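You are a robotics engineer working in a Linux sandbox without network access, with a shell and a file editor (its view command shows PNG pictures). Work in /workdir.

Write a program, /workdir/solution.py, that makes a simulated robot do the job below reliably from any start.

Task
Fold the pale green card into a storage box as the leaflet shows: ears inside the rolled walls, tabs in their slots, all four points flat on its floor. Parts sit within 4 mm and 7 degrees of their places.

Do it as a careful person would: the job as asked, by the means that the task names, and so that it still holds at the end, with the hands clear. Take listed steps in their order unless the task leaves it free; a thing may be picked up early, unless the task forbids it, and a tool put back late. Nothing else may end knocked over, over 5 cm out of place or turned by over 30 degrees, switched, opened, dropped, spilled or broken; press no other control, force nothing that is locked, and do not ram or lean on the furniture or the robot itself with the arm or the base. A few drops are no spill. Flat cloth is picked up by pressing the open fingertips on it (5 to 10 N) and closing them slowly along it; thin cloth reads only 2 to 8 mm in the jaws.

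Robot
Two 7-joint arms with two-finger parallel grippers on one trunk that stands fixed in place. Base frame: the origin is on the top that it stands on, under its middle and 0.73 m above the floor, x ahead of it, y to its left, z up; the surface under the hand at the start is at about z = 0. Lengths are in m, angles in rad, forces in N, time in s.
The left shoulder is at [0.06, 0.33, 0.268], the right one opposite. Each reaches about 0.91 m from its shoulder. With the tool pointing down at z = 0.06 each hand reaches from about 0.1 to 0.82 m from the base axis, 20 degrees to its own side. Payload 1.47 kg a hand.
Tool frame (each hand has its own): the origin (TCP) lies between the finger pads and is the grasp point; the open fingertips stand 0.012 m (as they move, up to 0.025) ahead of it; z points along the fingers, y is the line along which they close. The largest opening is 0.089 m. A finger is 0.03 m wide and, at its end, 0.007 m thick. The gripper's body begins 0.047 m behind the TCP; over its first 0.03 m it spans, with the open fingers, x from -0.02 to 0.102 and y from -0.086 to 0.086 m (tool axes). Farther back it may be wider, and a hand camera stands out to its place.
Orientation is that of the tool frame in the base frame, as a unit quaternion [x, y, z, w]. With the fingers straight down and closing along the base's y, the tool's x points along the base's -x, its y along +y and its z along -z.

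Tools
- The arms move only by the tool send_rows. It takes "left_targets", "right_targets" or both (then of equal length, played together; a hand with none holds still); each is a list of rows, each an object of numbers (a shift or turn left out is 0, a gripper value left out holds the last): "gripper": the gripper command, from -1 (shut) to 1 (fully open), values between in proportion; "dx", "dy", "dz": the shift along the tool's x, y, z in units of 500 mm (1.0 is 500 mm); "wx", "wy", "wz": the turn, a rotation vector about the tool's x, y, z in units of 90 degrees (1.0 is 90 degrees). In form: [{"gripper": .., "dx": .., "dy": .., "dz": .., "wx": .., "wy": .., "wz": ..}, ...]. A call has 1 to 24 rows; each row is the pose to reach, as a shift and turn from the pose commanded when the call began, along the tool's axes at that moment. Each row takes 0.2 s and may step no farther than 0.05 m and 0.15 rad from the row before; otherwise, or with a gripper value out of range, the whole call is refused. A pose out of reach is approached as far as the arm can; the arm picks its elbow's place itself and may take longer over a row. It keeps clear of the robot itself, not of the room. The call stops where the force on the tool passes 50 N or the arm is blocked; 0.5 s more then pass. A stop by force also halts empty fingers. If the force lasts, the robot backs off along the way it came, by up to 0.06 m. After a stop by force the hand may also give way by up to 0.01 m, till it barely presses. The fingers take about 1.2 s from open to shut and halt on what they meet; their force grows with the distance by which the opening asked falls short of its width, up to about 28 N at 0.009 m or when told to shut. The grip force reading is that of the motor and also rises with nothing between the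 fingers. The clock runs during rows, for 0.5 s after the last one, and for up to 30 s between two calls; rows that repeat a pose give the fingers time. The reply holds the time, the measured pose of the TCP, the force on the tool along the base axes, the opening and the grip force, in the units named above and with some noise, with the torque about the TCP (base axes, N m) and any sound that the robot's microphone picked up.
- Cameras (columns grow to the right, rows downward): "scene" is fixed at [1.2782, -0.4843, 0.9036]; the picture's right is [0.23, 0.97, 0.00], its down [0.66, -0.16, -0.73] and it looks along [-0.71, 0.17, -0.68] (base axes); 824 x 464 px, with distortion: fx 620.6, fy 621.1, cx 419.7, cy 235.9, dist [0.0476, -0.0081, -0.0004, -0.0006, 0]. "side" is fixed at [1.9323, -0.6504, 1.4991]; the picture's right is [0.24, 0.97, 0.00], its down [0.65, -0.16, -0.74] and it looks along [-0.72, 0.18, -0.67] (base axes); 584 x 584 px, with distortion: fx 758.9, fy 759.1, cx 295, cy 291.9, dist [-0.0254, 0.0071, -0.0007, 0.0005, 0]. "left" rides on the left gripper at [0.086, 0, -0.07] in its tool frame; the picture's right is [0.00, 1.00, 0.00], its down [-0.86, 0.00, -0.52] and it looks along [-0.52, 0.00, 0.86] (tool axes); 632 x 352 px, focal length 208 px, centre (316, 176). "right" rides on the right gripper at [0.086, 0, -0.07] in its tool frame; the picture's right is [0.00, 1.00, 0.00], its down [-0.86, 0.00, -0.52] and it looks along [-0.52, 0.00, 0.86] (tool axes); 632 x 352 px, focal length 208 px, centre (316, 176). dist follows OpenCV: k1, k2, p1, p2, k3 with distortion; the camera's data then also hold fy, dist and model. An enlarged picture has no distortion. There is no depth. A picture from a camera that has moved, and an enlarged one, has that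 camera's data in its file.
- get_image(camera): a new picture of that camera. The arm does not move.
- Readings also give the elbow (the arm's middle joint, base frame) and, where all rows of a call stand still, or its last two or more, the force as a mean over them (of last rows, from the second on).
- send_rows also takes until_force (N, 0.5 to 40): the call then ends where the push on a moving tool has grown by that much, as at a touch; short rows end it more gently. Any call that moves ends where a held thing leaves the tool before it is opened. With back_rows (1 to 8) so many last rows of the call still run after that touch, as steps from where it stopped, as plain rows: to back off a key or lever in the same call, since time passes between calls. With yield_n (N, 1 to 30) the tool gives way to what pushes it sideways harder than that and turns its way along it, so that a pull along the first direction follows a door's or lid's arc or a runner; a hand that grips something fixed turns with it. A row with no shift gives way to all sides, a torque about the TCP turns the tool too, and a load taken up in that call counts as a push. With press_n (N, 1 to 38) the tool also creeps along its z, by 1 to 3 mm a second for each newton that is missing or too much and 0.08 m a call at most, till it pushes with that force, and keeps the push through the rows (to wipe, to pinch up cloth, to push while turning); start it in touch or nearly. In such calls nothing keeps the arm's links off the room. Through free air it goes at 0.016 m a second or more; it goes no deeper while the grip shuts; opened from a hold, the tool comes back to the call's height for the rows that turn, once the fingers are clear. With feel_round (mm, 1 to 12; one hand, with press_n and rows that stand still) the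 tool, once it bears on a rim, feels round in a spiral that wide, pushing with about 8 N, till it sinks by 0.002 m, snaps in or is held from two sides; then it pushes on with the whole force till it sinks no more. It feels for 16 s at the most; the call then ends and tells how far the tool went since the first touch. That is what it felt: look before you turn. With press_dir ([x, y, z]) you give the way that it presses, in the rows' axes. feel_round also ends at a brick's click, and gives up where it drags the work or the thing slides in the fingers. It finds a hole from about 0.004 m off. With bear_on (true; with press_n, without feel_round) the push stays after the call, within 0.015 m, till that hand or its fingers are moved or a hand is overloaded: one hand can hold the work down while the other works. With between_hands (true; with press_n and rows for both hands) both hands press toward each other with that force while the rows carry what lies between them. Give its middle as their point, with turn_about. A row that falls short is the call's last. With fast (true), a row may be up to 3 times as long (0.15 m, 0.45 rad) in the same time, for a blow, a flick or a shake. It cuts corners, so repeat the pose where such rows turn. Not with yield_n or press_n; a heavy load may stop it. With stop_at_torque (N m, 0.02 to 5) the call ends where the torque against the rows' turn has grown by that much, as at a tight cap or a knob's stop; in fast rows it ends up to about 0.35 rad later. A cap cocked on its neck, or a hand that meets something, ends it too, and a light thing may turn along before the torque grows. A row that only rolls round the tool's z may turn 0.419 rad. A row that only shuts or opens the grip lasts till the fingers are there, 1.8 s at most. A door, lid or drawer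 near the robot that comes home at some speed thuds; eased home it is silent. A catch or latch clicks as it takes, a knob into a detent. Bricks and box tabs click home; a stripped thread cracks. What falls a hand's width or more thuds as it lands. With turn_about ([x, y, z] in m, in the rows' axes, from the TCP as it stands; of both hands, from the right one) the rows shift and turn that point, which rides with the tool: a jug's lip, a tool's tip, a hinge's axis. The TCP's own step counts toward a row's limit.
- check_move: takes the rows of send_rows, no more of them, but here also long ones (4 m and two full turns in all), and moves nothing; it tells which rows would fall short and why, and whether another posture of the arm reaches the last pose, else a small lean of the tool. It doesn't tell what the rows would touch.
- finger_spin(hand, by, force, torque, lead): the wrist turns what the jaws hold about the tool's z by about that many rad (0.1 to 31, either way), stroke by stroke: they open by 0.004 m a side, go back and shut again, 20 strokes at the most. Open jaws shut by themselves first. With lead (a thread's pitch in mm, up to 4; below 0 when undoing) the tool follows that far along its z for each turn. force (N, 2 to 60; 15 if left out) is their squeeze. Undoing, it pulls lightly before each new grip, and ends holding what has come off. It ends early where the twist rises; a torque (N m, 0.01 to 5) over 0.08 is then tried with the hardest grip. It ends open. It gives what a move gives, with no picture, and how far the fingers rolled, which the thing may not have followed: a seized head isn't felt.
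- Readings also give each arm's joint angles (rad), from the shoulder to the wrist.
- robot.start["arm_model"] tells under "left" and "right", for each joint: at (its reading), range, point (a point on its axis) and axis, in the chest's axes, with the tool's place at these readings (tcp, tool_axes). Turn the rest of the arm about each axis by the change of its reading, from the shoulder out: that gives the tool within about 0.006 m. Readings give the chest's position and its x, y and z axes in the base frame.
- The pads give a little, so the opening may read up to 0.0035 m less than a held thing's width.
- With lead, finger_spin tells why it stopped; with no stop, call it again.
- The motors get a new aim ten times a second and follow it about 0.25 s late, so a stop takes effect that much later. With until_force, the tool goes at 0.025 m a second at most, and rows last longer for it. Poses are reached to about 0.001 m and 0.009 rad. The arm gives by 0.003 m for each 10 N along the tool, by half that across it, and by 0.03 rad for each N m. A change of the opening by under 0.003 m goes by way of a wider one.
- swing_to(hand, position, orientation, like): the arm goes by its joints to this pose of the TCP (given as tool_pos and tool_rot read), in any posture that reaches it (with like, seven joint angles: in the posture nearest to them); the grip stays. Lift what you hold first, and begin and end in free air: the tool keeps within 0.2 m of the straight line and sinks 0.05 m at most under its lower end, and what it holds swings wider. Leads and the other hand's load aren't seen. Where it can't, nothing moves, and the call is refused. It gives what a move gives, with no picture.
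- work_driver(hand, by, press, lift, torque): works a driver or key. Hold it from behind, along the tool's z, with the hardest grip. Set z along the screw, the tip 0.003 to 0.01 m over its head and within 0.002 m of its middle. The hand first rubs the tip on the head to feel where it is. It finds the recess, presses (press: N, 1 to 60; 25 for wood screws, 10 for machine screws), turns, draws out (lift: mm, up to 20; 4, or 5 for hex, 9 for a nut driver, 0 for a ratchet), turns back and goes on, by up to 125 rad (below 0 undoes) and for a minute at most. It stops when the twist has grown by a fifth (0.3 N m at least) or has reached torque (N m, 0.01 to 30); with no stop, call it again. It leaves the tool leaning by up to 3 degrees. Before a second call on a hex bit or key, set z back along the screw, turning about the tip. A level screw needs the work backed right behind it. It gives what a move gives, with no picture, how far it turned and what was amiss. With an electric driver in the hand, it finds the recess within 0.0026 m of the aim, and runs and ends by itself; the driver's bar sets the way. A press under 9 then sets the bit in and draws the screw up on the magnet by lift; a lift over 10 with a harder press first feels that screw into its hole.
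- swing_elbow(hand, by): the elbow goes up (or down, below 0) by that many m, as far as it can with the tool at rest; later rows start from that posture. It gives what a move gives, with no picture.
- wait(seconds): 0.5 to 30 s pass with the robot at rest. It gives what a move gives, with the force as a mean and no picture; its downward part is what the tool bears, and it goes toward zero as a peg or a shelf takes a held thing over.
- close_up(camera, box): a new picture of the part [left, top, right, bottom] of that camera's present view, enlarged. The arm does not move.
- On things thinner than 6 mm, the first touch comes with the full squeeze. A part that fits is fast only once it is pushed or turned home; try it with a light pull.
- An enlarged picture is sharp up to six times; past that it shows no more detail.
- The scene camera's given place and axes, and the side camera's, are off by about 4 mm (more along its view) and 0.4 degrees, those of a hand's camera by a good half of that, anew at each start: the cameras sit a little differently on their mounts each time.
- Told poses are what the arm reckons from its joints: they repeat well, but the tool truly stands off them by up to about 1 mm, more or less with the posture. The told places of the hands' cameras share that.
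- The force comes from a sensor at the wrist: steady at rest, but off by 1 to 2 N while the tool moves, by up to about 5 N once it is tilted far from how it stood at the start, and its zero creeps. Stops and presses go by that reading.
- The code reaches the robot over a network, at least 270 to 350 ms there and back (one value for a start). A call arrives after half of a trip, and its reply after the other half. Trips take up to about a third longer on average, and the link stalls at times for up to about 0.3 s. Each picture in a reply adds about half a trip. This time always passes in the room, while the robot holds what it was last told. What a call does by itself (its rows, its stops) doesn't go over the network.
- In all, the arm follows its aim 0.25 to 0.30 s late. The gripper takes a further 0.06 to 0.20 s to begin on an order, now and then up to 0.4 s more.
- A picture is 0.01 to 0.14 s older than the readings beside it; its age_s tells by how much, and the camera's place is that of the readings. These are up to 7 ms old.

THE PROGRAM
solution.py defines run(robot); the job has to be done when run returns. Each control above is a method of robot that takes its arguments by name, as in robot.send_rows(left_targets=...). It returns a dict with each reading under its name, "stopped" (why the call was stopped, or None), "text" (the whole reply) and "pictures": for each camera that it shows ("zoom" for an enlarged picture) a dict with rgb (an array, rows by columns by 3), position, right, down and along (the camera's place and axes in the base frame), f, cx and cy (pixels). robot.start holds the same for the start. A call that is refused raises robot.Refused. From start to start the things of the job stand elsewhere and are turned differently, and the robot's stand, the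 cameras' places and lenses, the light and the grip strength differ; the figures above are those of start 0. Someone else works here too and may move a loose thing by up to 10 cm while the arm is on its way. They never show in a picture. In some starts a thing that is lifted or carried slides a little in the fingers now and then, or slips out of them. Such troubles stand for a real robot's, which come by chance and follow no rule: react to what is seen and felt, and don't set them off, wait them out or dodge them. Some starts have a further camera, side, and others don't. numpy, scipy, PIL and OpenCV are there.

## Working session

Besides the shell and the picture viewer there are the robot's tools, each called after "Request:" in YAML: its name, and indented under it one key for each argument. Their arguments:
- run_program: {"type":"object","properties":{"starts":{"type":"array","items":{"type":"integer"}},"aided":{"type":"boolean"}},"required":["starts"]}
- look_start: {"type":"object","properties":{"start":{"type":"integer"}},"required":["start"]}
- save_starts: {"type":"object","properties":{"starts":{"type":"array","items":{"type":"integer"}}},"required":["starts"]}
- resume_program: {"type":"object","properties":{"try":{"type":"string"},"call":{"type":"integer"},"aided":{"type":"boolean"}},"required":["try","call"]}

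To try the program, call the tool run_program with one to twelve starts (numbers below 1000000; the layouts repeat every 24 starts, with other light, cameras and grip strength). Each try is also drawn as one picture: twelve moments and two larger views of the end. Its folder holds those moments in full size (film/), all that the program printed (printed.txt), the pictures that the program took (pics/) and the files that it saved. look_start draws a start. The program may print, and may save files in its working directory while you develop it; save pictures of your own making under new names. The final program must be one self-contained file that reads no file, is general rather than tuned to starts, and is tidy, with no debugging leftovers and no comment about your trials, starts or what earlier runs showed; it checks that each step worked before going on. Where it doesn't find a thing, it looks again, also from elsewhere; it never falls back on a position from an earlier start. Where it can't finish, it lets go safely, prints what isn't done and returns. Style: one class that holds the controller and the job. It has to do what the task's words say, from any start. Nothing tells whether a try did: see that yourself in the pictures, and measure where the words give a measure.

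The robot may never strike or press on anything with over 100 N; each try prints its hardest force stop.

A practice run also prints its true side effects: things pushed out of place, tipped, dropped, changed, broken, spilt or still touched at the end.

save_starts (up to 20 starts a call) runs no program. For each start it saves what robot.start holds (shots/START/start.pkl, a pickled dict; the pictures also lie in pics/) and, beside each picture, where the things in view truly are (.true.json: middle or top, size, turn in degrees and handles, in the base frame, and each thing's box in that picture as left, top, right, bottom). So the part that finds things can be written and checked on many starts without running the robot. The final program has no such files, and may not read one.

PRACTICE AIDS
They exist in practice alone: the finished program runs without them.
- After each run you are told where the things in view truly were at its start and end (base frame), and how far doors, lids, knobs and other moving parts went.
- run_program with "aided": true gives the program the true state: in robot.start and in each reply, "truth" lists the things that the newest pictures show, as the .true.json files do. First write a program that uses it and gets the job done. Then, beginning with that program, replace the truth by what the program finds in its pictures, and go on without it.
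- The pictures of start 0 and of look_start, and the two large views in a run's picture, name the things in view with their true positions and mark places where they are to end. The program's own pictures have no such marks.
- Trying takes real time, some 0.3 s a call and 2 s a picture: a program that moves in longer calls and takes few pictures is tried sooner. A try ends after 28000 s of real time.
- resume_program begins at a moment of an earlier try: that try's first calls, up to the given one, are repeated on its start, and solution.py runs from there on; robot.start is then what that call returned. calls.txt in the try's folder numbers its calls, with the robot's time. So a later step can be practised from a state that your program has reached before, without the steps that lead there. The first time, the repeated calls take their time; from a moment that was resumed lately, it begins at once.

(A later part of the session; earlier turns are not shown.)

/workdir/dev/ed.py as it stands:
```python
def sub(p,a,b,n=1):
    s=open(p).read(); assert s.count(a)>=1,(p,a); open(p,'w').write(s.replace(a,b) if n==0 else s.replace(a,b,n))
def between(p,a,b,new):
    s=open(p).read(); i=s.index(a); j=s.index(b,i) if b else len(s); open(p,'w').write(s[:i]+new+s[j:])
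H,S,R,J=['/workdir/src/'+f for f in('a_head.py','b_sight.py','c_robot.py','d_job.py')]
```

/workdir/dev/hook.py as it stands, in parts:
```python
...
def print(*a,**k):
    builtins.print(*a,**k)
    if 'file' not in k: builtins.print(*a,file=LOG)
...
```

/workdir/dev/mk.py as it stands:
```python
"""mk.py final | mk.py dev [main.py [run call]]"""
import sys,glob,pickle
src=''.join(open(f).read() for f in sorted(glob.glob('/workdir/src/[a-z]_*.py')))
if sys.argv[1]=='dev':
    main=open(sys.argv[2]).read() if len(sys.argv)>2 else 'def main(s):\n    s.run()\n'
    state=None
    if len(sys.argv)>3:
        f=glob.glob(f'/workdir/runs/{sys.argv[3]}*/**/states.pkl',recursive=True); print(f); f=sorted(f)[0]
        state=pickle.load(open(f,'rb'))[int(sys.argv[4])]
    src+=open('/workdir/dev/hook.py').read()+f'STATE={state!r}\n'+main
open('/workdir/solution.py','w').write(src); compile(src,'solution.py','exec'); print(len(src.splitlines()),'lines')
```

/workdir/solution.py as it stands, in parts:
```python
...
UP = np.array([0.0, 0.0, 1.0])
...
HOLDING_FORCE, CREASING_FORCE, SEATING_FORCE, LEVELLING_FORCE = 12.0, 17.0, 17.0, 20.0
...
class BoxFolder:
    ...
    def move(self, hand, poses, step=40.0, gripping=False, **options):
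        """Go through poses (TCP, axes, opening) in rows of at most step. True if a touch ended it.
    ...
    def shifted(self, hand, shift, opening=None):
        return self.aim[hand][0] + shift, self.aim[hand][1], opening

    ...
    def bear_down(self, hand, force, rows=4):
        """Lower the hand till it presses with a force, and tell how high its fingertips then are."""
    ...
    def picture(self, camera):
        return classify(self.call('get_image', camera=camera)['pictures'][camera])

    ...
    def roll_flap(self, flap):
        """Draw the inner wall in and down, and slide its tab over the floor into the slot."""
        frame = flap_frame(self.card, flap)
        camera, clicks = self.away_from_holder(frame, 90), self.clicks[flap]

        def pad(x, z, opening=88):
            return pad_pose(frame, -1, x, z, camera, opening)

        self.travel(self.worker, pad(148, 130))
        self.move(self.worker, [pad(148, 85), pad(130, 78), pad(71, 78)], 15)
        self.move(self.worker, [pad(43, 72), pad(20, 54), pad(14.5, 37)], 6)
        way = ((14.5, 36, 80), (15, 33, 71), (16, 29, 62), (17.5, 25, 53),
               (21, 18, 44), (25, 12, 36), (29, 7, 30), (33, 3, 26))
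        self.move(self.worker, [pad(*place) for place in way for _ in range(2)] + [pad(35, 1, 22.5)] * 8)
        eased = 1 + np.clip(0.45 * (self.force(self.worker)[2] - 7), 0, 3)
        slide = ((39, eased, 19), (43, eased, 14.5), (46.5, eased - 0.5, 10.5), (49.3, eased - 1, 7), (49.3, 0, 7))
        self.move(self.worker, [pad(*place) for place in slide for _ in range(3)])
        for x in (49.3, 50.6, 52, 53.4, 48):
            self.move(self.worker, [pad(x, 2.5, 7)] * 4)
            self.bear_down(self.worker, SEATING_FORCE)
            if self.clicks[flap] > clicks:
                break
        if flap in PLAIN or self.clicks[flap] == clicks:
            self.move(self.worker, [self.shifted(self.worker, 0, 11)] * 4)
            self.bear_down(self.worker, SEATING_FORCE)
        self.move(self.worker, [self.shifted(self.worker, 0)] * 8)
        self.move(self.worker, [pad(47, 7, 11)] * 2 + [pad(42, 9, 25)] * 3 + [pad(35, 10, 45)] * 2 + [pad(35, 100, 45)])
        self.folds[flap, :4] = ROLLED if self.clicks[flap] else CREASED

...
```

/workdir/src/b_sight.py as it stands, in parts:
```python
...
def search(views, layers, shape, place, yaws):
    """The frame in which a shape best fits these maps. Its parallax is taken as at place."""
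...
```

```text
truly, at the end (base frame, m): pale green storage box middle [0.459, -0.232, 0.01], turned -90.0 degrees; pale green storage box front rim middle [0.406, -0.232, 0.06], turned to 92.1 degrees (shut 90.0, open 0.0); pale green storage box right rim middle [0.459, -0.286, 0.06], turned to 92.2 degrees (shut 90.0, open 0.0); pale green storage box back rim middle [0.512, -0.232, 0.06], turned to 93.1 degrees (shut 90.0, open 0.0); pale green storage box left rim middle [0.459, -0.179, 0.06], turned to 92.3 degrees (shut 90.0, open 0.0); pale green storage box right inner wall middle [0.459, -0.283, 0.036], turned to 86.9 degrees (shut 90.0, open 0.0); pale green storage box front inner wall middle [0.409, -0.232, 0.036], turned to 87.1 degrees (shut 90.0, open 0.0); pale green storage box left inner wall middle [0.459, -0.182, 0.036], turned to 86.8 degrees (shut 90.0, open 0.0); pale green storage box back inner wall middle [0.509, -0.232, 0.036], turned to 86.1 degrees (shut 90.0, open 0.0); pale green storage box front wall middle [0.404, -0.232, 0.035], turned to 89.4 degrees (shut 90.0, open 0.0); pale green storage box right wall middle [0.459, -0.288, 0.035], turned to 88.9 degrees (shut 90.0, open 0.0); pale green storage box back wall middle [0.514, -0.232, 0.035], turned to 89.4 degrees (shut 90.0, open 0.0); pale green storage box left wall middle [0.459, -0.177, 0.035], turned to 88.9 degrees (shut 90.0, open 0.0); pale green storage box right near ear middle [0.406, -0.269, 0.035], turned to 89.4 degrees (shut 90.0, open 0.0); pale green storage box left far ear middle [0.406, -0.196, 0.035], turned to 89.4 degrees (shut 90.0, open 0.0); pale green storage box right far ear middle [0.512, -0.268, 0.035], turned to 89.4 degrees (shut 90.0, open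 0.0)
truly, parts that move: pale green storage box front point turns from -90 (shut) to 0 (open) degrees: -0 at the start, -124 to 90.2 on the way, -88.1 at the end; pale green storage box front inner wall turns from 90 (shut) to 0 (open) degrees: -0 at the start, -0.1 to 111.7 on the way, 87.1 at the end; pale green storage box front rim turns from 90 (shut) to 0 (open) degrees: -0 at the start, -0.2 to 95.9 on the way, 92.1 at the end; pale green storage box right far ear turns from 90 (shut) to 0 (open) degrees: -0 at the start, -0 to 141.3 on the way, 89.4 at the end; pale green storage box front wall turns from 90 (shut) to 0 (open) degrees: -0 at the start, -0.3 to 90.7 on the way, 89.4 at the end; pale green storage box right near ear turns from 90 (shut) to 0 (open) degrees: -0 at the start, -0 to 144.5 on the way, 89.4 at the end; pale green storage box back point turns from -90 (shut) to 0 (open) degrees: -0 at the start, -123.1 to 89.7 on the way, -88.3 at the end; pale green storage box back inner wall turns from 90 (shut) to 0 (open) degrees: -0 at the start, -0.1 to 115.8 on the way, 86.1 at the end
The box is folded: all four walls stand and their tabs have clicked home.

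start 139: the program ran to its end; ended at 1004 s after 446 calls; force stops 0; side effects: none; picture: runs/065_start139/film.png
truly, at the start (base frame, m): pale green storage box middle [0.367, 0.455, 0.01], turned -89.0 degrees; pale green storage box back wall middle [0.447, 0.456, 0.01], turned to -0.0 degrees (shut 90.0, open 0.0); pale green storage box left wall middle [0.366, 0.535, 0.01], turned to -0.0 degrees (shut 90.0, open 0.0); pale green storage box left near ear middle [0.438, 0.535, 0.01], turned to -0.0 degrees (shut 90.0, open 0.0); pale green storage box back rim middle [0.475, 0.456, 0.01], turned to -0.0 degrees (shut 90.0, open 0.0); pale green storage box left rim middle [0.366, 0.562, 0.01], turned to -0.0 degrees (shut 90.0, open 0.0); pale green storage box right wall middle [0.368, 0.375, 0.01], turned to -0.0 degrees (shut 90.0, open 0.0); pale green storage box front wall middle [0.287, 0.454, 0.01], turned to -0.0 degrees (shut 90.0, open 0.0); storage box leaflet middle [0.545, 0.281, 0.142], turned -134.0 degrees; storage box board middle [0.426, 0.397, 0.005], turned -134.0 degrees; pale green storage box left far ear middle [0.294, 0.534, 0.01], turned to -0.0 degrees (shut 90.0, open 0.0); pale green storage box right far ear middle [0.44, 0.376, 0.01], turned to -0.0 degrees (shut 90.0, open 0.0); pale green storage box back inner wall middle [0.501, 0.456, 0.01], turned to -0.0 degrees (shut 90.0, open 0.0); pale green storage box left inner wall middle [0.366, 0.589, 0.01], turned to -0.0 degrees (shut 90.0, open 0.0); pale green storage box right rim middle [0.368, 0.347, 0.01], turned to -0.0 degrees (shut 90.0, open 0.0); pale green storage box front rim middle [0.26, 0.454, 0.01], turned to -0.0 degrees (shut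 90.0, open 0.0)
truly, at the end (base frame, m): pale green storage box middle [0.335, 0.438, 0.01], turned 1.0 degrees; pale green storage box front rim middle [0.336, 0.385, 0.06], turned to 94.3 degrees (shut 90.0, open 0.0); pale green storage box left far ear middle [0.3, 0.385, 0.035], turned to 89.4 degrees (shut 90.0, open 0.0); pale green storage box front wall middle [0.336, 0.383, 0.035], turned to 89.4 degrees (shut 90.0, open 0.0); pale green storage box front inner wall middle [0.336, 0.388, 0.036], turned to 84.8 degrees (shut 90.0, open 0.0); pale green storage box left rim middle [0.282, 0.437, 0.06], turned to 87.1 degrees (shut 90.0, open 0.0); pale green storage box right near ear middle [0.372, 0.386, 0.035], turned to 89.4 degrees (shut 90.0, open 0.0); pale green storage box back rim middle [0.334, 0.491, 0.06], turned to 94.5 degrees (shut 90.0, open 0.0); pale green storage box right rim middle [0.388, 0.439, 0.06], turned to 90.6 degrees (shut 90.0, open 0.0); pale green storage box front point middle [0.336, 0.405, 0.012], turned to -88.4 degrees (shut -90.0, open 0.0); pale green storage box left inner wall middle [0.285, 0.437, 0.036], turned to 92.0 degrees (shut 90.0, open 0.0); pale green storage box left wall middle [0.28, 0.437, 0.035], turned to 89.2 degrees (shut 90.0, open 0.0); pale green storage box back inner wall middle [0.334, 0.488, 0.036], turned to 84.7 degrees (shut 90.0, open 0.0); pale green storage box right inner wall middle [0.385, 0.439, 0.036], turned to 88.5 degrees (shut 90.0, open 0.0); pale green storage box back wall middle [0.334, 0.493, 0.035], turned to 89.4 degrees (shut 90.0, open 0.0); pale green storage box right wall middle [0.391, 0.439, 0.035], turned to 89.2 degrees (shut 90.0, open 0.0)
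truly, parts that move: pale green storage box back wall turns from 90 (shut) to 0 (open) degrees: -0 at the start, -0.3 to 90.5 on the way, 89.4 at the end; pale green storage box left wall turns from 90 (shut) to 0 (open) degrees: -0 at the start, -0.3 to 92.3 on the way, 89.2 at the end; pale green storage box left near ear turns from 90 (shut) to 0 (open) degrees: -0 at the start, -0 to 145.9 on the way, 89.4 at the end; pale green storage box back rim turns from 90 (shut) to 0 (open) degrees: -0 at the start, -0.1 to 96.3 on the way, 94.5 at the end; pale green storage box left rim turns from 90 (shut) to 0 (open) degrees: -0 at the start, -0.1 to 96.3 on the way, 87.1 at the end; pale green storage box right wall turns from 90 (shut) to 0 (open) degrees: -0 at the start, -0.3 to 92.2 on the way, 89.2 at the end; pale green storage box front wall turns from 90 (shut) to 0 (open) degrees: -0 at the start, -0.4 to 90.5 on the way, 89.4 at the end; pale green storage box left far ear turns from 90 (shut) to 0 (open) degrees: -0 at the start, -0 to 146.5 on the way, 89.4 at the end
Trouble: a wall does not stand with its tab in the slot
Trouble: the right arm fell short of its aim (out of reach)
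The box is folded: all four walls stand and their tabs have clicked home.

start 143: the program ran to its end; ended at 958 s after 414 calls; force stops 0; side effects: none; picture: runs/065_start143/film.png
truly, at the start (base frame, m): pale green storage box middle [0.38, 0.469, 0.01], turned -91.0 degrees; pale green storage box right near ear middle [0.307, 0.391, 0.01], turned to -0.0 degrees (shut 90.0, open 0.0); pale green storage box front wall middle [0.3, 0.47, 0.01], turned to -0.0 degrees (shut 90.0, open 0.0); pale green storage box front rim middle [0.272, 0.471, 0.01], turned to -0.0 degrees (shut 90.0, open 0.0); pale green storage box front inner wall middle [0.246, 0.471, 0.01], turned to -0.0 degrees (shut 90.0, open 0.0); pale green storage box right wall middle [0.379, 0.389, 0.01], turned to -0.0 degrees (shut 90.0, open 0.0); pale green storage box front point middle [0.206, 0.471, 0.01], turned to -0.0 degrees (shut -90.0, open 0.0); pale green storage box right rim middle [0.378, 0.362, 0.01], turned to -0.0 degrees (shut 90.0, open 0.0); pale green storage box left far ear middle [0.309, 0.55, 0.01], turned to -0.0 degrees (shut 90.0, open 0.0); pale green storage box right inner wall middle [0.378, 0.336, 0.01], turned to -0.0 degrees (shut 90.0, open 0.0); pale green storage box left wall middle [0.381, 0.549, 0.01], turned to -0.0 degrees (shut 90.0, open 0.0); storage box board middle [0.437, 0.41, 0.005], turned -136.0 degrees; pale green storage box right point middle [0.378, 0.295, 0.01], turned to -0.0 degrees (shut -90.0, open 0.0); pale green storage box right far ear middle [0.451, 0.389, 0.01], turned to -0.0 degrees (shut 90.0, open 0.0); pale green storage box back wall middle [0.46, 0.468, 0.01], turned to -0.0 degrees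 (shut 90.0, open 0.0); pale green storage box left rim middle [0.381, 0.577, 0.01], turned to -0.0 degrees (shut 90.0, open 0.0)
truly, at the end (base frame, m): pale green storage box middle [0.347, 0.456, 0.01], turned -1.0 degrees; pale green storage box front rim middle [0.346, 0.403, 0.06], turned to 92.0 degrees (shut 90.0, open 0.0); pale green storage box left far ear middle [0.309, 0.404, 0.035], turned to 89.4 degrees (shut 90.0, open 0.0); pale green storage box front wall middle [0.346, 0.401, 0.035], turned to 89.4 degrees (shut 90.0, open 0.0); pale green storage box front inner wall middle [0.346, 0.406, 0.036], turned to 87.1 degrees (shut 90.0, open 0.0); pale green storage box left rim middle [0.293, 0.457, 0.06], turned to 89.5 degrees (shut 90.0, open 0.0); pale green storage box back rim middle [0.348, 0.509, 0.06], turned to 92.5 degrees (shut 90.0, open 0.0); pale green storage box right rim middle [0.4, 0.455, 0.06], turned to 90.7 degrees (shut 90.0, open 0.0); pale green storage box right near ear middle [0.382, 0.402, 0.035], turned to 89.4 degrees (shut 90.0, open 0.0); pale green storage box left inner wall middle [0.296, 0.457, 0.036], turned to 89.7 degrees (shut 90.0, open 0.0); pale green storage box front point middle [0.346, 0.423, 0.012], turned to -88.1 degrees (shut -90.0, open 0.0); pale green storage box back inner wall middle [0.347, 0.506, 0.036], turned to 86.6 degrees (shut 90.0, open 0.0); pale green storage box right inner wall middle [0.397, 0.455, 0.036], turned to 88.4 degrees (shut 90.0, open 0.0); pale green storage box left wall middle [0.291, 0.457, 0.035], turned to 88.8 degrees (shut 90.0, open 0.0); pale green storage box back wall middle [0.348, 0.511, 0.035], turned to 89.4 degrees (shut 90.0, open 0.0); pale green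 storage box right wall middle [0.402, 0.455, 0.035], turned to 88.8 degrees (shut 90.0, open 0.0)
truly, parts that move: pale green storage box right near ear turns from 90 (shut) to 0 (open) degrees: -0 at the start, -0 to 143.9 on the way, 89.4 at the end; pale green storage box front wall turns from 90 (shut) to 0 (open) degrees: -0 at the start, -0.3 to 90.5 on the way, 89.4 at the end; pale green storage box front rim turns from 90 (shut) to 0 (open) degrees: -0 at the start, -0.2 to 93.8 on the way, 92 at the end; pale green storage box front inner wall turns from 90 (shut) to 0 (open) degrees: -0 at the start, -0 to 123.3 on the way, 87.1 at the end; pale green storage box right wall turns from 90 (shut) to 0 (open) degrees: -0 at the start, -0.3 to 92.2 on the way, 88.8 at the end; pale green storage box front point turns from -90 (shut) to 0 (open) degrees: -0 at the start, -123.4 to 89.9 on the way, -88.1 at the end; pale green storage box right rim turns from 90 (shut) to 0 (open) degrees: -0 at the start, -0.2 to 95.6 on the way, 90.7 at the end; pale green storage box left far ear turns from 90 (shut) to 0 (open) degrees: -0 at the start, -0 to 145.7 on the way, 89.4 at the end
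Trouble: the right arm fell short of its aim (out of reach)
The box is folded: all four walls stand and their tabs have clicked home.
```

```bash
cd /workdir; grep -n "swing_elbow\|get_image" runs/065_start133/calls.txt | awk -F: '{printf "%s | ", $2}' | sed 's/ s / /g; s/get_image/img/g'; echo; echo; grep -n "swing_elbow\|get_image" runs/065_start130/calls.txt | awk -F: '{printf "%s | ", $2}' | sed 's/ s / /g; s/get_image/img/g'; ls runs/065_start133/pics | grep png | tr '\n' ' '
```

```text
11 29.2 img | 14 35.5 img | 18 44.9 img | 26 63.9 img | 60 140.6 img | 94 212.5 img | 116 259.8 img | 129 293.8 img | 139 313.5 img | 147 328.5 img | 181 405.6 img | 216 479.5 img | 237 526.5 img | 248 553.8 img | 256 569.3 img | 292 645.5 img | 314 694.9 img | 326 729.2 img | 334 744.5 img | 371 821.9 img | 382 850.9 swing_elbow | 390 864.8 img | 412 909.4 img | 

11 29.0 img | 14 35.5 img | 18 45.0 img | 26 64.7 img | 62 146.1 img | 93 215.8 img | 114 263.1 img | 127 297.4 img | 137 317.7 img | 145 333.4 img | 180 413.5 img | 211 482.7 img | 230 526.3 img | 241 554.1 img | 249 570.0 img | 281 641.9 img | 301 688.8 img | 313 723.8 img | 321 739.6 img | 350 806.9 img | 370 854.4 img | 393 902.2 img | 000_left.png 000_right.png 000_scene.png 000_side.png 014_left.png 018_left.png 023_left.png 034_left.png 080_left.png 120_left.png 146_left.png 161_left.png 172_left.png 181_left.png 219_left.png 257_left.png 279_left.png 291_left.png 300_left.png 338_left.png 362_left.png 375_left.png 383_left.png 422_left.png 442_left.png 465_left.png 
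```

View /workdir/runs/065_start133/film.png

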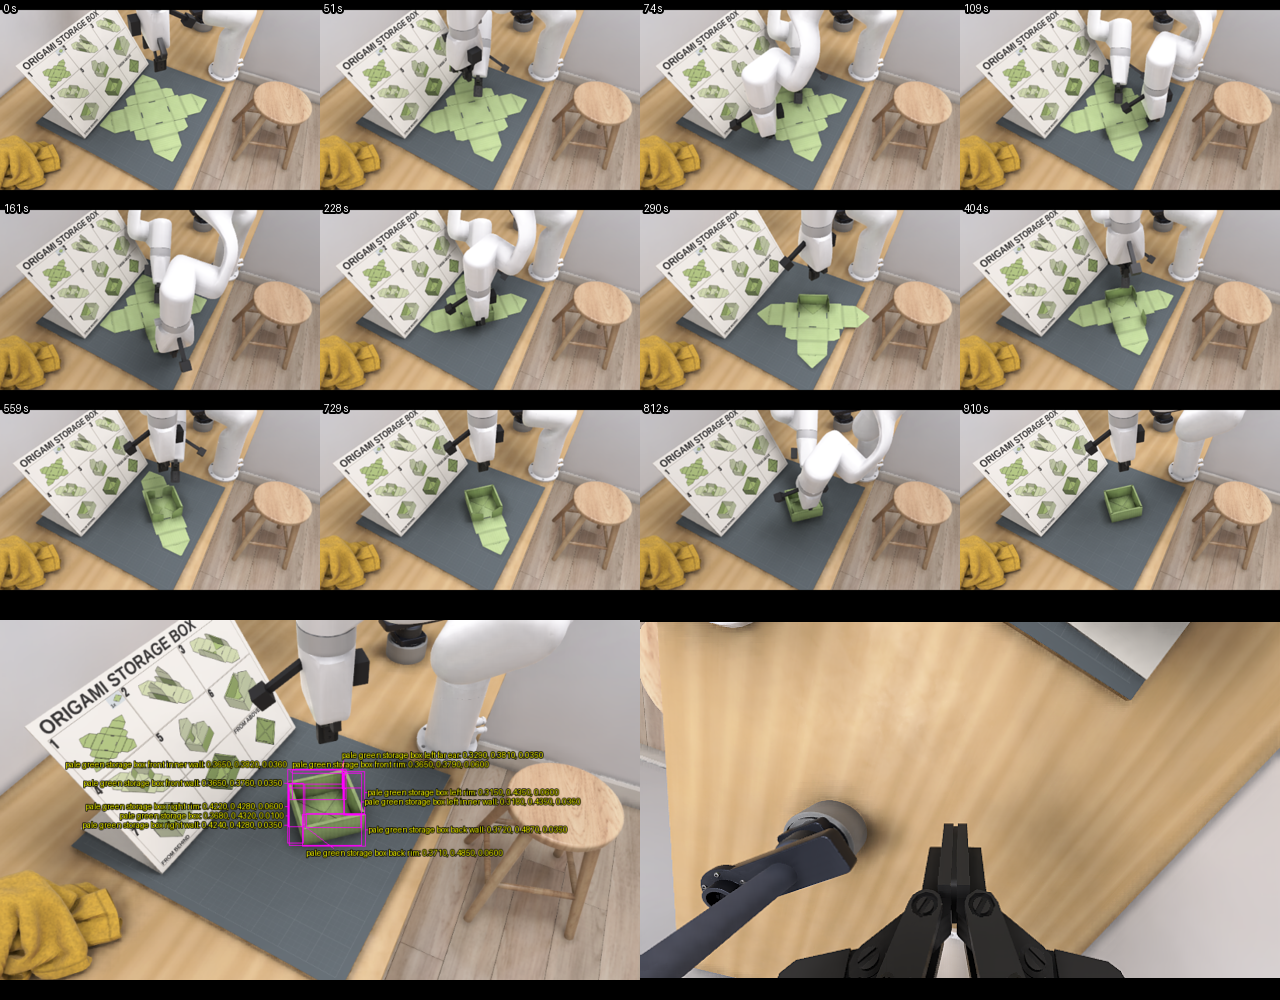

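```bash
cd /workdir && awk 'NR>=371&&NR<=391{printf "%s %s d=%.1f\n",$1,$4,$2-p} {p=$2}' runs/065_start133/calls.txt | tr '\n' '|'; echo; awk 'NR>=350&&NR<=371{printf "%s %s d=%.1f\n",$1,$4,$2-p} {p=$2}' runs/065_start130/calls.txt | tr '\n' '|'; echo; python - <<'E'
import glob,re
rows=[]
for f in glob.glob('/workdir/runs/06[134]_start*/log.txt'):
    ph=None;prev=[]
    L=open(f).read().split('\n')
    for i,l in enumerate(L):
        g=re.match(r'\[\d+\] > (\w+)',l)
        if g: ph=g.group(1)
        g=re.search(r'\[(\d+)\] [lr] tip \[([^\]]*)\] err \[([^\]]*)\] F \[([^\]]*)\] o ([\d.]+)',l)
        if ph=='roll_flap' and g:
            t,e,F=[[float(x) for x in g.group(k).split()] for k in (2,3,4)]
            if t[2]<12: 
                prev.append((int(g.group(1)),t[0],t[2],e[2],F[0],F[2],float(g.group(5))))
                rows.append((sum(x*x for x in F)**.5,f.split('/')[-2],prev[-4:]))
rows.sort(reverse=True)
print(len(rows)); 
for r in rows[:14]: print(round(r[0]),r[1],*r[2])
E
```

```text
371 get_image d=0.3|372 send_rows d=3.6|373 send_rows d=1.0|374 send_rows d=2.6|375 send_rows d=3.4|376 send_rows d=5.6|377 send_rows d=3.9|378 send_rows d=1.6|379 send_rows d=1.6|380 send_rows d=2.5|381 send_rows d=1.6|382 swing_elbow d=1.6|383 send_rows d=1.6|384 send_rows d=1.7|385 send_rows d=2.0|386 send_rows d=4.2|387 send_rows d=1.1|388 send_rows d=2.0|389 send_rows d=1.0|390 get_image d=0.3|391 send_rows d=5.3|
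350 get_image d=0.3|351 send_rows d=3.6|352 send_rows d=1.2|353 send_rows d=2.7|354 send_rows d=3.5|355 send_rows d=5.6|356 send_rows d=3.9|357 send_rows d=1.6|358 send_rows d=1.8|359 send_rows d=1.7|360 send_rows d=2.5|361 send_rows d=1.6|362 send_rows d=2.5|363 send_rows d=2.9|364 send_rows d=1.2|365 send_rows d=2.1|366 send_rows d=4.2|367 send_rows d=1.2|368 send_rows d=2.2|369 send_rows d=1.1|370 get_image d=0.4|371 send_rows d=5.3|
1145
41 064_start71 (439, 53.5, 3.6, 2.8, -3.4, 21.7, 7.2) (441, 53.0, 4.2, 3.6, 0.8, 0.6, 11.2) (442, 51.1, 1.9, 4.4, -11.6, 35.6, 13.7) (444, 51.3, 2.1, 4.5, -11.1, 36.8, 12.7)
40 064_start71 (438, 53.5, 3.7, 1.2, -1.5, 12.7, 7.2) (439, 53.5, 3.6, 2.8, -3.4, 21.7, 7.2) (441, 53.0, 4.2, 3.6, 0.8, 0.6, 11.2) (442, 51.1, 1.9, 4.4, -11.6, 35.6, 13.7)
38 061_start28 (628, 51.9, 3.9, 1.4, -3.4, 9.5, 6.4) (629, 52.0, 3.8, 4.3, -7.2, 26.8, 6.4) (631, 52.3, 4.2, 4.9, 0.5, 2.3, 10.4) (632, 49.2, 1.5, 5.3, -12.5, 34.8, 14.0)
37 063_start34 (673, 53.9, 5.0, 2.6, 2.6, 9.7, 7.6) (674, 53.7, 4.6, 5.1, -1.2, 22.4, 8.4) (676, 54.3, 6.5, 7.1, 0.7, 2.7, 10.8) (677, 51.2, 3.8, 7.5, -9.1, 34.2, 14.0)
36 061_start28 (629, 52.0, 3.8, 4.3, -7.2, 26.8, 6.4) (631, 52.3, 4.2, 4.9, 0.5, 2.3, 10.4) (632, 49.2, 1.5, 5.3, -12.5, 34.8, 14.0) (634, 49.3, 1.4, 5.2, -11.7, 33.3, 14.0)
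34 061_start37 (491, 51.9, 3.6, 1.2, 1.2, 9.5, 7.6) (492, 51.9, 3.5, 4.1, -0.6, 20.1, 8.1) (494, 52.1, 4.3, 5.0, 0.3, 1.2, 11.1) (495, 49.4, 1.5, 5.3, -9.6, 31.0, 14.3)
34 061_start37 (492, 51.9, 3.5, 4.1, -0.6, 20.1, 8.1) (494, 52.1, 4.3, 5.0, 0.3, 1.2, 11.1) (495, 49.4, 1.5, 5.3, -9.6, 31.0, 14.3) (497, 49.4, 1.5, 5.3, -9.6, 30.7, 14.9)
33 064_start76 (516, 51.9, 3.7, 1.2, -2.7, 10.7, 6.1) (517, 52.0, 3.4, 3.4, -5.3, 22.2, 6.4) (519, 52.1, 4.0, 4.2, 2.6, 0.4, 10.9) (520, 50.4, 1.7, 5.0, -9.5, 29.5, 14.1)
32 061_start105 (691, 51.6, 3.6, 1.2, -3.9, 10.2, 7.9) (692, 51.8, 3.6, 3.9, -5.1, 18.7, 7.9) (694, 51.2, 4.1, 4.5, 0.1, 1.0, 10.4) (695, 52.2, 2.8, 6.2, -5.7, 29.5, 11.5)
32 064_start76 (517, 52.0, 3.4, 3.4, -5.3, 22.2, 6.4) (519, 52.1, 4.0, 4.2, 2.6, 0.4, 10.9) (520, 50.4, 1.7, 5.0, -9.5, 29.5, 14.1) (522, 50.1, 1.5, 4.8, -9.7, 29.0, 14.1)
32 061_start105 (692, 51.8, 3.6, 3.9, -5.1, 18.7, 7.9) (694, 51.2, 4.1, 4.5, 0.1, 1.0, 10.4) (695, 52.2, 2.8, 6.2, -5.7, 29.5, 11.5) (697, 51.7, 2.6, 6.0, -6.2, 28.8, 11.5)
31 061_start47 (145, 53.6, 5.3, 2.9, 4.7, 8.0, 7.6) (146, 53.5, 5.0, 5.6, 0.4, 19.1, 8.1) (148, 54.4, 6.7, 7.4, -0.3, 3.3, 11.1) (149, 51.0, 4.1, 7.9, -7.1, 28.9, 14.0)
30 061_start47 (146, 53.5, 5.0, 5.6, 0.4, 19.1, 8.1) (148, 54.4, 6.7, 7.4, -0.3, 3.3, 11.1) (149, 51.0, 4.1, 7.9, -7.1, 28.9, 14.0) (151, 51.3, 4.1, 7.9, -6.2, 28.5, 14.0)
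30 061_start97 (434, 52.2, 4.8, 2.4, -6.3, 9.0, 7.7) (435, 52.4, 3.9, 4.5, -8.5, 17.8, 8.0) (437, 52.0, 4.5, 5.2, 1.2, 0.8, 10.9) (438, 54.2, 3.3, 7.0, -5.9, 27.7, 11.5)
```

```bash
cd /workdir && for s in 85 58 67 88 76 50; do echo "== $s"; python - $s <<'E'
import sys,re
L=open(f'/workdir/runs/064_start{sys.argv[1]}/log.txt').read().split('\n')
out=[];last={}
for l in L:
    g=re.match(r'\[\d+\] > (hold|carry|roll_flap|crease_flap|fold_ears)',l)
    if g: out.append(g.group(1)[:4])
    if 'click' in l and 'heard' in l: out.append('K')
    if ' look ' in l or 'RIMS' in l:
        a=dict(re.findall(r'([lr]):([-0-9?,.]+)',l))
        out.append('['+' '.join(k+'/'.join(v.split(',')[:2]) for k,v in a.items() if v.split(',')[1]!='?' and float(v.split(',')[1])>60)+']')
print(' '.join(o for o in out if o!='[]'))
E
done
```

```text
== 85
hold fold crea hold crea roll hold roll K [l87/93] carr [l88/89] carr [l89/87] hold [l90/87] fold crea [l92/87] roll K [l92/87 r88/94] carr [l92/85 r88/94] hold [l92/85 r88/94] crea [l90/85 r88/94] hold [l90/85 r88/94] crea [l89/85 r88/94] roll K [l89/85 r88/94] carr [l89/85 r89/91] hold [l89/85 r89/91] crea [l89/85 r89/91] roll K [l89/85 r89/91] [l88.8/84.8 r88.8/90.9] [l89/85 r89/91] [l88.7/84.7 r88.7/90.9]
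== 58
hold fold crea hold crea roll hold roll K [l89/94] carr [l89/91] carr [l89/86] hold [l90/86] fold crea [l92/88] roll K [l92/88 r89/93] carr [l92/87 r89/93] hold [l92/87 r89/93] crea [l90/87 r88/93] roll K [l89/87 r89/93] carr [l89/87 r89/91] hold [l89/87 r89/91] crea [l89/86 r89/91] hold [l89/86 r89/91] crea [l89/86 r89/91] roll K [l89/86 r89/91] [l88.8/86.3 r88.8/90.6] [l89/86 r89/91] [l88.8/86.3 r88.8/90.6]
== 67
hold fold crea roll K [l89/93] carr [l89/91] carr [l89/88] hold [l91/88] fold crea [l92/89] roll K [l92/89 r89/94] carr [l92/88 r89/94] hold [l92/88 r89/94] crea [l89/88 r89/94] roll K [l89/88 r89/94] carr [l89/88 r89/91] hold [l89/88 r89/91] crea [l89/88 r89/91] roll K [l89/87 r89/91] [l88.8/87.4 r88.8/90.8] [l89/87 r89/91] [l88.8/87.4 r88.8/90.8]
== 88
hold fold carr hold crea roll K [r89/94] carr [r89/91] carr [r89/89] hold [r90/89] fold crea [r92/89] roll [l89/64 r89/90] [l89/64 r89/90] hold [l89/64 r90/90] roll K [l89/93 r90/90] carr [l89/93 r90/88] hold [l89/93 r90/88] crea [l89/93 r89/88] roll K [l89/93 r89/88] carr [l89/91 r89/88] hold [l89/91 r89/88] crea [l89/91 r89/88] roll K [l89/90 r89/88] [l88.8/90.5 r88.8/88.1] [l89/90 r89/88] [l88.8/90.5 r88.8/88.0]
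== 76
hold fold crea hold crea roll K [l89/95] carr [l89/92] carr [l89/90] hold [l90/90] fold crea [l92/90] roll K [l92/90 r89/95] carr [l92/90 r88/95] hold [l92/90 r88/95] crea [l91/90 r89/95] hold [l91/90 r89/95] crea [l88/90 r89/95] roll K [l89/90 r89/95] carr [l88/90 r89/92] hold [l89/90 r89/92] crea [l89/90 r89/92] roll K [l89/90 r89/92] [l88.8/89.5 r88.8/92.3] [l89/89 r89/92] [l88.8/89.4 r88.8/92.2]
== 50
hold fold carr hold crea roll K [l89/95] carr [l89/93] hold [l90/93] fold crea [l92/93] roll K [l92/93 r88/95] carr [l92/93 r89/92] hold [l92/92 r89/92] crea [l90/92 r89/93] roll K [l89/92 r89/93] carr [l89/92 r89/93] hold [l89/92 r89/93] crea [l89/92 r89/93] roll K [l89/95 r89/95] [l88.8/94.6 r88.8/94.8] [l89/95 r89/95] [l88.9/94.6 r88.9/94.7]
```

```bash
cd /workdir && python - <<'E'
exec(open('dev/ed.py').read())
sub(J,"""            self.move(self.worker, [self.shifted(self.worker, 0, 11)] * 4)
            self.bear_down(self.worker, SEATING_FORCE)
""","""            self.move(self.worker, [self.shifted(self.worker, 2 * UP, 11)] * 4)
            self.bear_down(self.worker, LEVELLING_FORCE)
""")
E
python dev/mk.py final && diff solution.py bak/solution_065.py; mkdir -p bak/066 && cp src/*.py bak/066/ && cp solution.py bak/solution_066.py; sed -n '/def roll_flap/,/def level_rim/p' solution.py | tail -18
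```

```text
967 lines
874,875c874,875
<             self.move(self.worker, [self.shifted(self.worker, 2 * UP, 11)] * 4)
<             self.bear_down(self.worker, LEVELLING_FORCE)
---
>             self.move(self.worker, [self.shifted(self.worker, 0, 11)] * 4)
>             self.bear_down(self.worker, SEATING_FORCE)
               (21, 18, 44), (25, 12, 36), (29, 7, 30), (33, 3, 26))
        self.move(self.worker, [pad(*place) for place in way for _ in range(2)] + [pad(35, 1, 22.5)] * 8)
        eased = 1 + np.clip(0.45 * (self.force(self.worker)[2] - 7), 0, 3)
        slide = ((39, eased, 19), (43, eased, 14.5), (46.5, eased - 0.5, 10.5), (49.3, eased - 1, 7), (49.3, 0, 7))
        self.move(self.worker, [pad(*place) for place in slide for _ in range(3)])
        for x in (49.3, 50.6, 52, 53.4, 48):
            self.move(self.worker, [pad(x, 2.5, 7)] * 4)
            self.bear_down(self.worker, SEATING_FORCE)
            if self.clicks[flap] > clicks:
                break
        if flap in PLAIN or self.clicks[flap] == clicks:
            self.move(self.worker, [self.shifted(self.worker, 2 * UP, 11)] * 4)
            self.bear_down(self.worker, LEVELLING_FORCE)
        self.move(self.worker, [self.shifted(self.worker, 0)] * 8)
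        self.move(self.worker, [pad(47, 7, 11)] * 2 + [pad(42, 9, 25)] * 3 + [pad(35, 10, 45)] * 2 + [pad(35, 100, 45)])
        self.folds[flap, :4] = ROLLED if self.clicks[flap] else CREASED

    def level_rim(self, flap):
```

Request:
run_program:
  starts: [144,145,148,150,153,157,160,161,165,166,167,176]

```text
start 144: the program ran to its end; ended at 995 s after 433 calls; force stops 0; side effects: none; picture: runs/066_start144/film.png
truly, at the start (base frame, m): pale green storage box middle [0.513, -0.325, 0.01], turned -178.0 degrees; storage box leaflet middle [0.342, -0.506, 0.142], turned 137.0 degrees; pale green storage box front point middle [0.509, -0.152, 0.01], turned to -0.0 degrees (shut -90.0, open 0.0); pale green storage box front inner wall middle [0.51, -0.191, 0.01], turned to -0.0 degrees (shut 90.0, open 0.0); pale green storage box front rim middle [0.51, -0.218, 0.01], turned to -0.0 degrees (shut 90.0, open 0.0); pale green storage box front wall middle [0.511, -0.245, 0.01], turned to -0.0 degrees (shut 90.0, open 0.0); pale green storage box right near ear middle [0.432, -0.255, 0.01], turned to -0.0 degrees (shut 90.0, open 0.0); pale green storage box left far ear middle [0.591, -0.251, 0.01], turned to -0.0 degrees (shut 90.0, open 0.0); pale green storage box right far ear middle [0.436, -0.399, 0.01], turned to -0.0 degrees (shut 90.0, open 0.0); pale green storage box back point middle [0.518, -0.499, 0.01], turned to -0.0 degrees (shut -90.0, open 0.0); pale green storage box back inner wall middle [0.517, -0.459, 0.01], turned to -0.0 degrees (shut 90.0, open 0.0); pale green storage box back rim middle [0.516, -0.433, 0.01], turned to -0.0 degrees (shut 90.0, open 0.0); storage box board middle [0.456, -0.385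, 0.005], turned 137.0 degrees; pale green storage box back wall middle [0.515, -0.405, 0.01], turned to -0.0 degrees (shut 90.0, open 0.0); pale green storage box right inner wall middle [0.38, -0.329, 0.01], turned to -0.0 degrees (shut 90.0, open 0.0); pale green storage box right rim middle [0.406, -0.328, 0.01], turned to -0.0 degrees (shut 90.0, open 0.0)
truly, at the end (base frame, m): pale green storage box middle [0.438, -0.232, 0.01], turned -90.0 degrees; pale green storage box right rim middle [0.438, -0.285, 0.06], turned to 92.2 degrees (shut 90.0, open 0.0); pale green storage box front rim middle [0.385, -0.232, 0.06], turned to 91.9 degrees (shut 90.0, open 0.0); pale green storage box back rim middle [0.491, -0.231, 0.06], turned to 93.2 degrees (shut 90.0, open 0.0); pale green storage box left rim middle [0.437, -0.178, 0.06], turned to 92.5 degrees (shut 90.0, open 0.0); pale green storage box right inner wall middle [0.438, -0.282, 0.036], turned to 86.9 degrees (shut 90.0, open 0.0); pale green storage box front inner wall middle [0.388, -0.232, 0.036], turned to 87.3 degrees (shut 90.0, open 0.0); pale green storage box left inner wall middle [0.437, -0.182, 0.036], turned to 86.6 degrees (shut 90.0, open 0.0); pale green storage box back inner wall middle [0.488, -0.232, 0.036], turned to 86.0 degrees (shut 90.0, open 0.0); pale green storage box right wall middle [0.438, -0.287, 0.035], turned to 88.9 degrees (shut 90.0, open 0.0); pale green storage box front wall middle [0.382, -0.232, 0.035], turned to 89.4 degrees (shut 90.0, open 0.0); pale green storage box back wall middle [0.493, -0.231, 0.035], turned to 89.4 degrees (shut 90.0, open 0.0); pale green storage box left wall middle [0.437, -0.176, 0.035], turned to 88.9 degrees (shut 90.0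, open 0.0); pale green storage box right near ear middle [0.385, -0.268, 0.035], turned to 89.4 degrees (shut 90.0, open 0.0); pale green storage box right far ear middle [0.491, -0.268, 0.035], turned to 89.4 degrees (shut 90.0, open 0.0); pale green storage box left far ear middle [0.385, -0.196, 0.035], turned to 89.4 degrees (shut 90.0, open 0.0)
truly, parts that move: pale green storage box front point turns from -90 (shut) to 0 (open) degrees: -0 at the start, -122.4 to 89.8 on the way, -88.1 at the end; pale green storage box front inner wall turns from 90 (shut) to 0 (open) degrees: -0 at the start, -0 to 118.3 on the way, 87.3 at the end; pale green storage box front rim turns from 90 (shut) to 0 (open) degrees: -0 at the start, -0.1 to 94.9 on the way, 91.9 at the end; pale green storage box front wall turns from 90 (shut) to 0 (open) degrees: -0 at the start, -0.3 to 90.6 on the way, 89.4 at the end; pale green storage box right near ear turns from 90 (shut) to 0 (open) degrees: -0 at the start, -0.1 to 144.2 on the way, 89.4 at the end; pale green storage box left far ear turns from 90 (shut) to 0 (open) degrees: -0 at the start, -0 to 147 on the way, 89.4 at the end; pale green storage box right far ear turns from 90 (shut) to 0 (open) degrees: -0 at the start, -0 to 143 on the way, 89.4 at the end; pale green storage box back point turns from -90 (shut) to 0 (open) degrees: -0 at the start, -122.8 to 89.9 on the way, -88.3 at the end
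The box is folded: all four walls stand and their tabs have clicked home.

start 145: the program ran to its end; ended at 994 s after 434 calls; force stops 0; side effects: none; picture: runs/066_start145/film.png
truly, at the start (base frame, m): pale green storage box middle [0.385, 0.436, 0.01], turned -91.0 degrees; storage box leaflet middle [0.558, 0.258, 0.142], turned -136.0 degrees; pale green storage box right point middle [0.382, 0.262, 0.01], turned to -0.0 degrees (shut -90.0, open 0.0); pale green storage box right wall middle [0.384, 0.356, 0.01], turned to -0.0 degrees (shut 90.0, open 0.0); pale green storage box right near ear middle [0.312, 0.357, 0.01], turned to -0.0 degrees (shut 90.0, open 0.0); pale green storage box front wall middle [0.305, 0.437, 0.01], turned to -0.0 degrees (shut 90.0, open 0.0); pale green storage box right rim middle [0.383, 0.328, 0.01], turned to -0.0 degrees (shut 90.0, open 0.0); pale green storage box right inner wall middle [0.383, 0.302, 0.01], turned to -0.0 degrees (shut 90.0, open 0.0); pale green storage box front rim middle [0.277, 0.437, 0.01], turned to -0.0 degrees (shut 90.0, open 0.0); pale green storage box right far ear middle [0.456, 0.355, 0.01], turned to -0.0 degrees (shut 90.0, open 0.0); storage box board middle [0.442, 0.377, 0.005], turned -136.0 degrees; pale green storage box back wall middle [0.465, 0.435, 0.01], turned to -0.0 degrees (shut 90.0, open 0.0); pale green storage box front inner wall middle [0.251, 0.438, 0.01], turned to -0.0 degrees (shut 90.0, open 0.0); pale green storage box left wall middle [0.386, 0.516, 0.01], turned to -0.0 degrees (shut 90.0, open 0.0); pale green storage box left far ear middle [0.314, 0.516, 0.01], turned to -0.0 degrees (shut 90.0, open 0.0); pale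 green storage box back rim middle [0.492, 0.434, 0.01], turned to -0.0 degrees (shut 90.0, open 0.0)
truly, at the end (base frame, m): pale green storage box middle [0.359, 0.421, 0.01], turned -1.0 degrees; pale green storage box front rim middle [0.358, 0.368, 0.06], turned to 94.1 degrees (shut 90.0, open 0.0); pale green storage box left rim middle [0.306, 0.422, 0.06], turned to 90.3 degrees (shut 90.0, open 0.0); pale green storage box right rim middle [0.412, 0.42, 0.06], turned to 91.2 degrees (shut 90.0, open 0.0); pale green storage box back rim middle [0.36, 0.474, 0.06], turned to 94.5 degrees (shut 90.0, open 0.0); pale green storage box left inner wall middle [0.309, 0.422, 0.036], turned to 88.9 degrees (shut 90.0, open 0.0); pale green storage box front inner wall middle [0.358, 0.371, 0.036], turned to 85.1 degrees (shut 90.0, open 0.0); pale green storage box right inner wall middle [0.409, 0.42, 0.036], turned to 87.9 degrees (shut 90.0, open 0.0); pale green storage box back inner wall middle [0.36, 0.471, 0.036], turned to 84.7 degrees (shut 90.0, open 0.0); pale green storage box front wall middle [0.358, 0.366, 0.035], turned to 89.4 degrees (shut 90.0, open 0.0); pale green storage box left wall middle [0.304, 0.422, 0.035], turned to 89.2 degrees (shut 90.0, open 0.0); pale green storage box right wall middle [0.414, 0.42, 0.035], turned to 89.2 degrees (shut 90.0, open 0.0); pale green storage box back wall middle [0.36, 0.476, 0.035], turned to 89.4 degrees (shut 90.0, open 0.0); pale green storage box left far ear middle [0.322, 0.369, 0.035], turned to 89.4 degrees (shut 90.0, open 0.0); pale green storage box right near ear middle [0.394, 0.367, 0.035], turned to 89.4 degrees (shut 90.0, open 0.0); pale green storage box left near ear middle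 [0.324, 0.474, 0.035], turned to 89.4 degrees (shut 90.0, open 0.0)
truly, parts that move: pale green storage box right point turns from -90 (shut) to 0 (open) degrees: -0 at the start, -122.8 to 93.3 on the way, -87.9 at the end; pale green storage box right wall turns from 90 (shut) to 0 (open) degrees: -0 at the start, -0.3 to 92.2 on the way, 89.2 at the end; pale green storage box right near ear turns from 90 (shut) to 0 (open) degrees: -0 at the start, -0 to 144.1 on the way, 89.4 at the end; pale green storage box front wall turns from 90 (shut) to 0 (open) degrees: -0 at the start, -0.3 to 90.5 on the way, 89.4 at the end; pale green storage box right rim turns from 90 (shut) to 0 (open) degrees: -0 at the start, -0.1 to 94.8 on the way, 91.2 at the end; pale green storage box right inner wall turns from 90 (shut) to 0 (open) degrees: -0 at the start, -0 to 94.9 on the way, 87.9 at the end; pale green storage box front rim turns from 90 (shut) to 0 (open) degrees: -0 at the start, -0.2 to 95.7 on the way, 94.1 at the end; pale green storage box right far ear turns from 90 (shut) to 0 (open) degrees: -0 at the start, -0 to 144.9 on the way, 89.4 at the end
Trouble: a wall does not stand with its tab in the slot
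The box is folded: all four walls stand and their tabs have clicked home.

start 148: the program ran to its end; ended at 926 s after 409 calls; force stops 0; side effects: none; picture: runs/066_start148/film.png
truly, at the start (base frame, m): pale green storage box middle [0.4, 0.458, 0.01], turned -93.0 degrees; pale green storage box back wall middle [0.48, 0.453, 0.01], turned to -0.0 degrees (shut 90.0, open 0.0); pale green storage box left wall middle [0.405, 0.538, 0.01], turned to -0.0 degrees (shut 90.0, open 0.0); storage box leaflet middle [0.565, 0.272, 0.142], turned -138.0 degrees; pale green storage box left near ear middle [0.476, 0.533, 0.01], turned to -0.0 degrees (shut 90.0, open 0.0); pale green storage box back rim middle [0.507, 0.451, 0.01], turned to -0.0 degrees (shut 90.0, open 0.0); pale green storage box right wall middle [0.395, 0.378, 0.01], turned to -0.0 degrees (shut 90.0, open 0.0); pale green storage box left rim middle [0.406, 0.565, 0.01], turned to -0.0 degrees (shut 90.0, open 0.0); pale green storage box front wall middle [0.32, 0.462, 0.01], turned to -0.0 degrees (shut 90.0, open 0.0); storage box board middle [0.455, 0.396, 0.005], turned -138.0 degrees; pale green storage box right far ear middle [0.467, 0.374, 0.01], turned to -0.0 degrees (shut 90.0, open 0.0); pale green storage box left far ear middle [0.333, 0.541, 0.01], turned to -0.0 degrees (shut 90.0, open 0.0); pale green storage box back inner wall middle [0.534, 0.45, 0.01], turned to -0.0 degrees (shut 90.0, open 0.0); pale green storage box right rim middle [0.394, 0.35, 0.01], turned to -0.0 degrees (shut 90.0, open 0.0); pale green storage box left inner wall middle [0.408, 0.591, 0.01], turned to -0.0 degrees (shut 90.0, open 0.0); pale green storage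 box front rim middle [0.293, 0.464, 0.01], turned to -0.0 degrees (shut 90.0, open 0.0)
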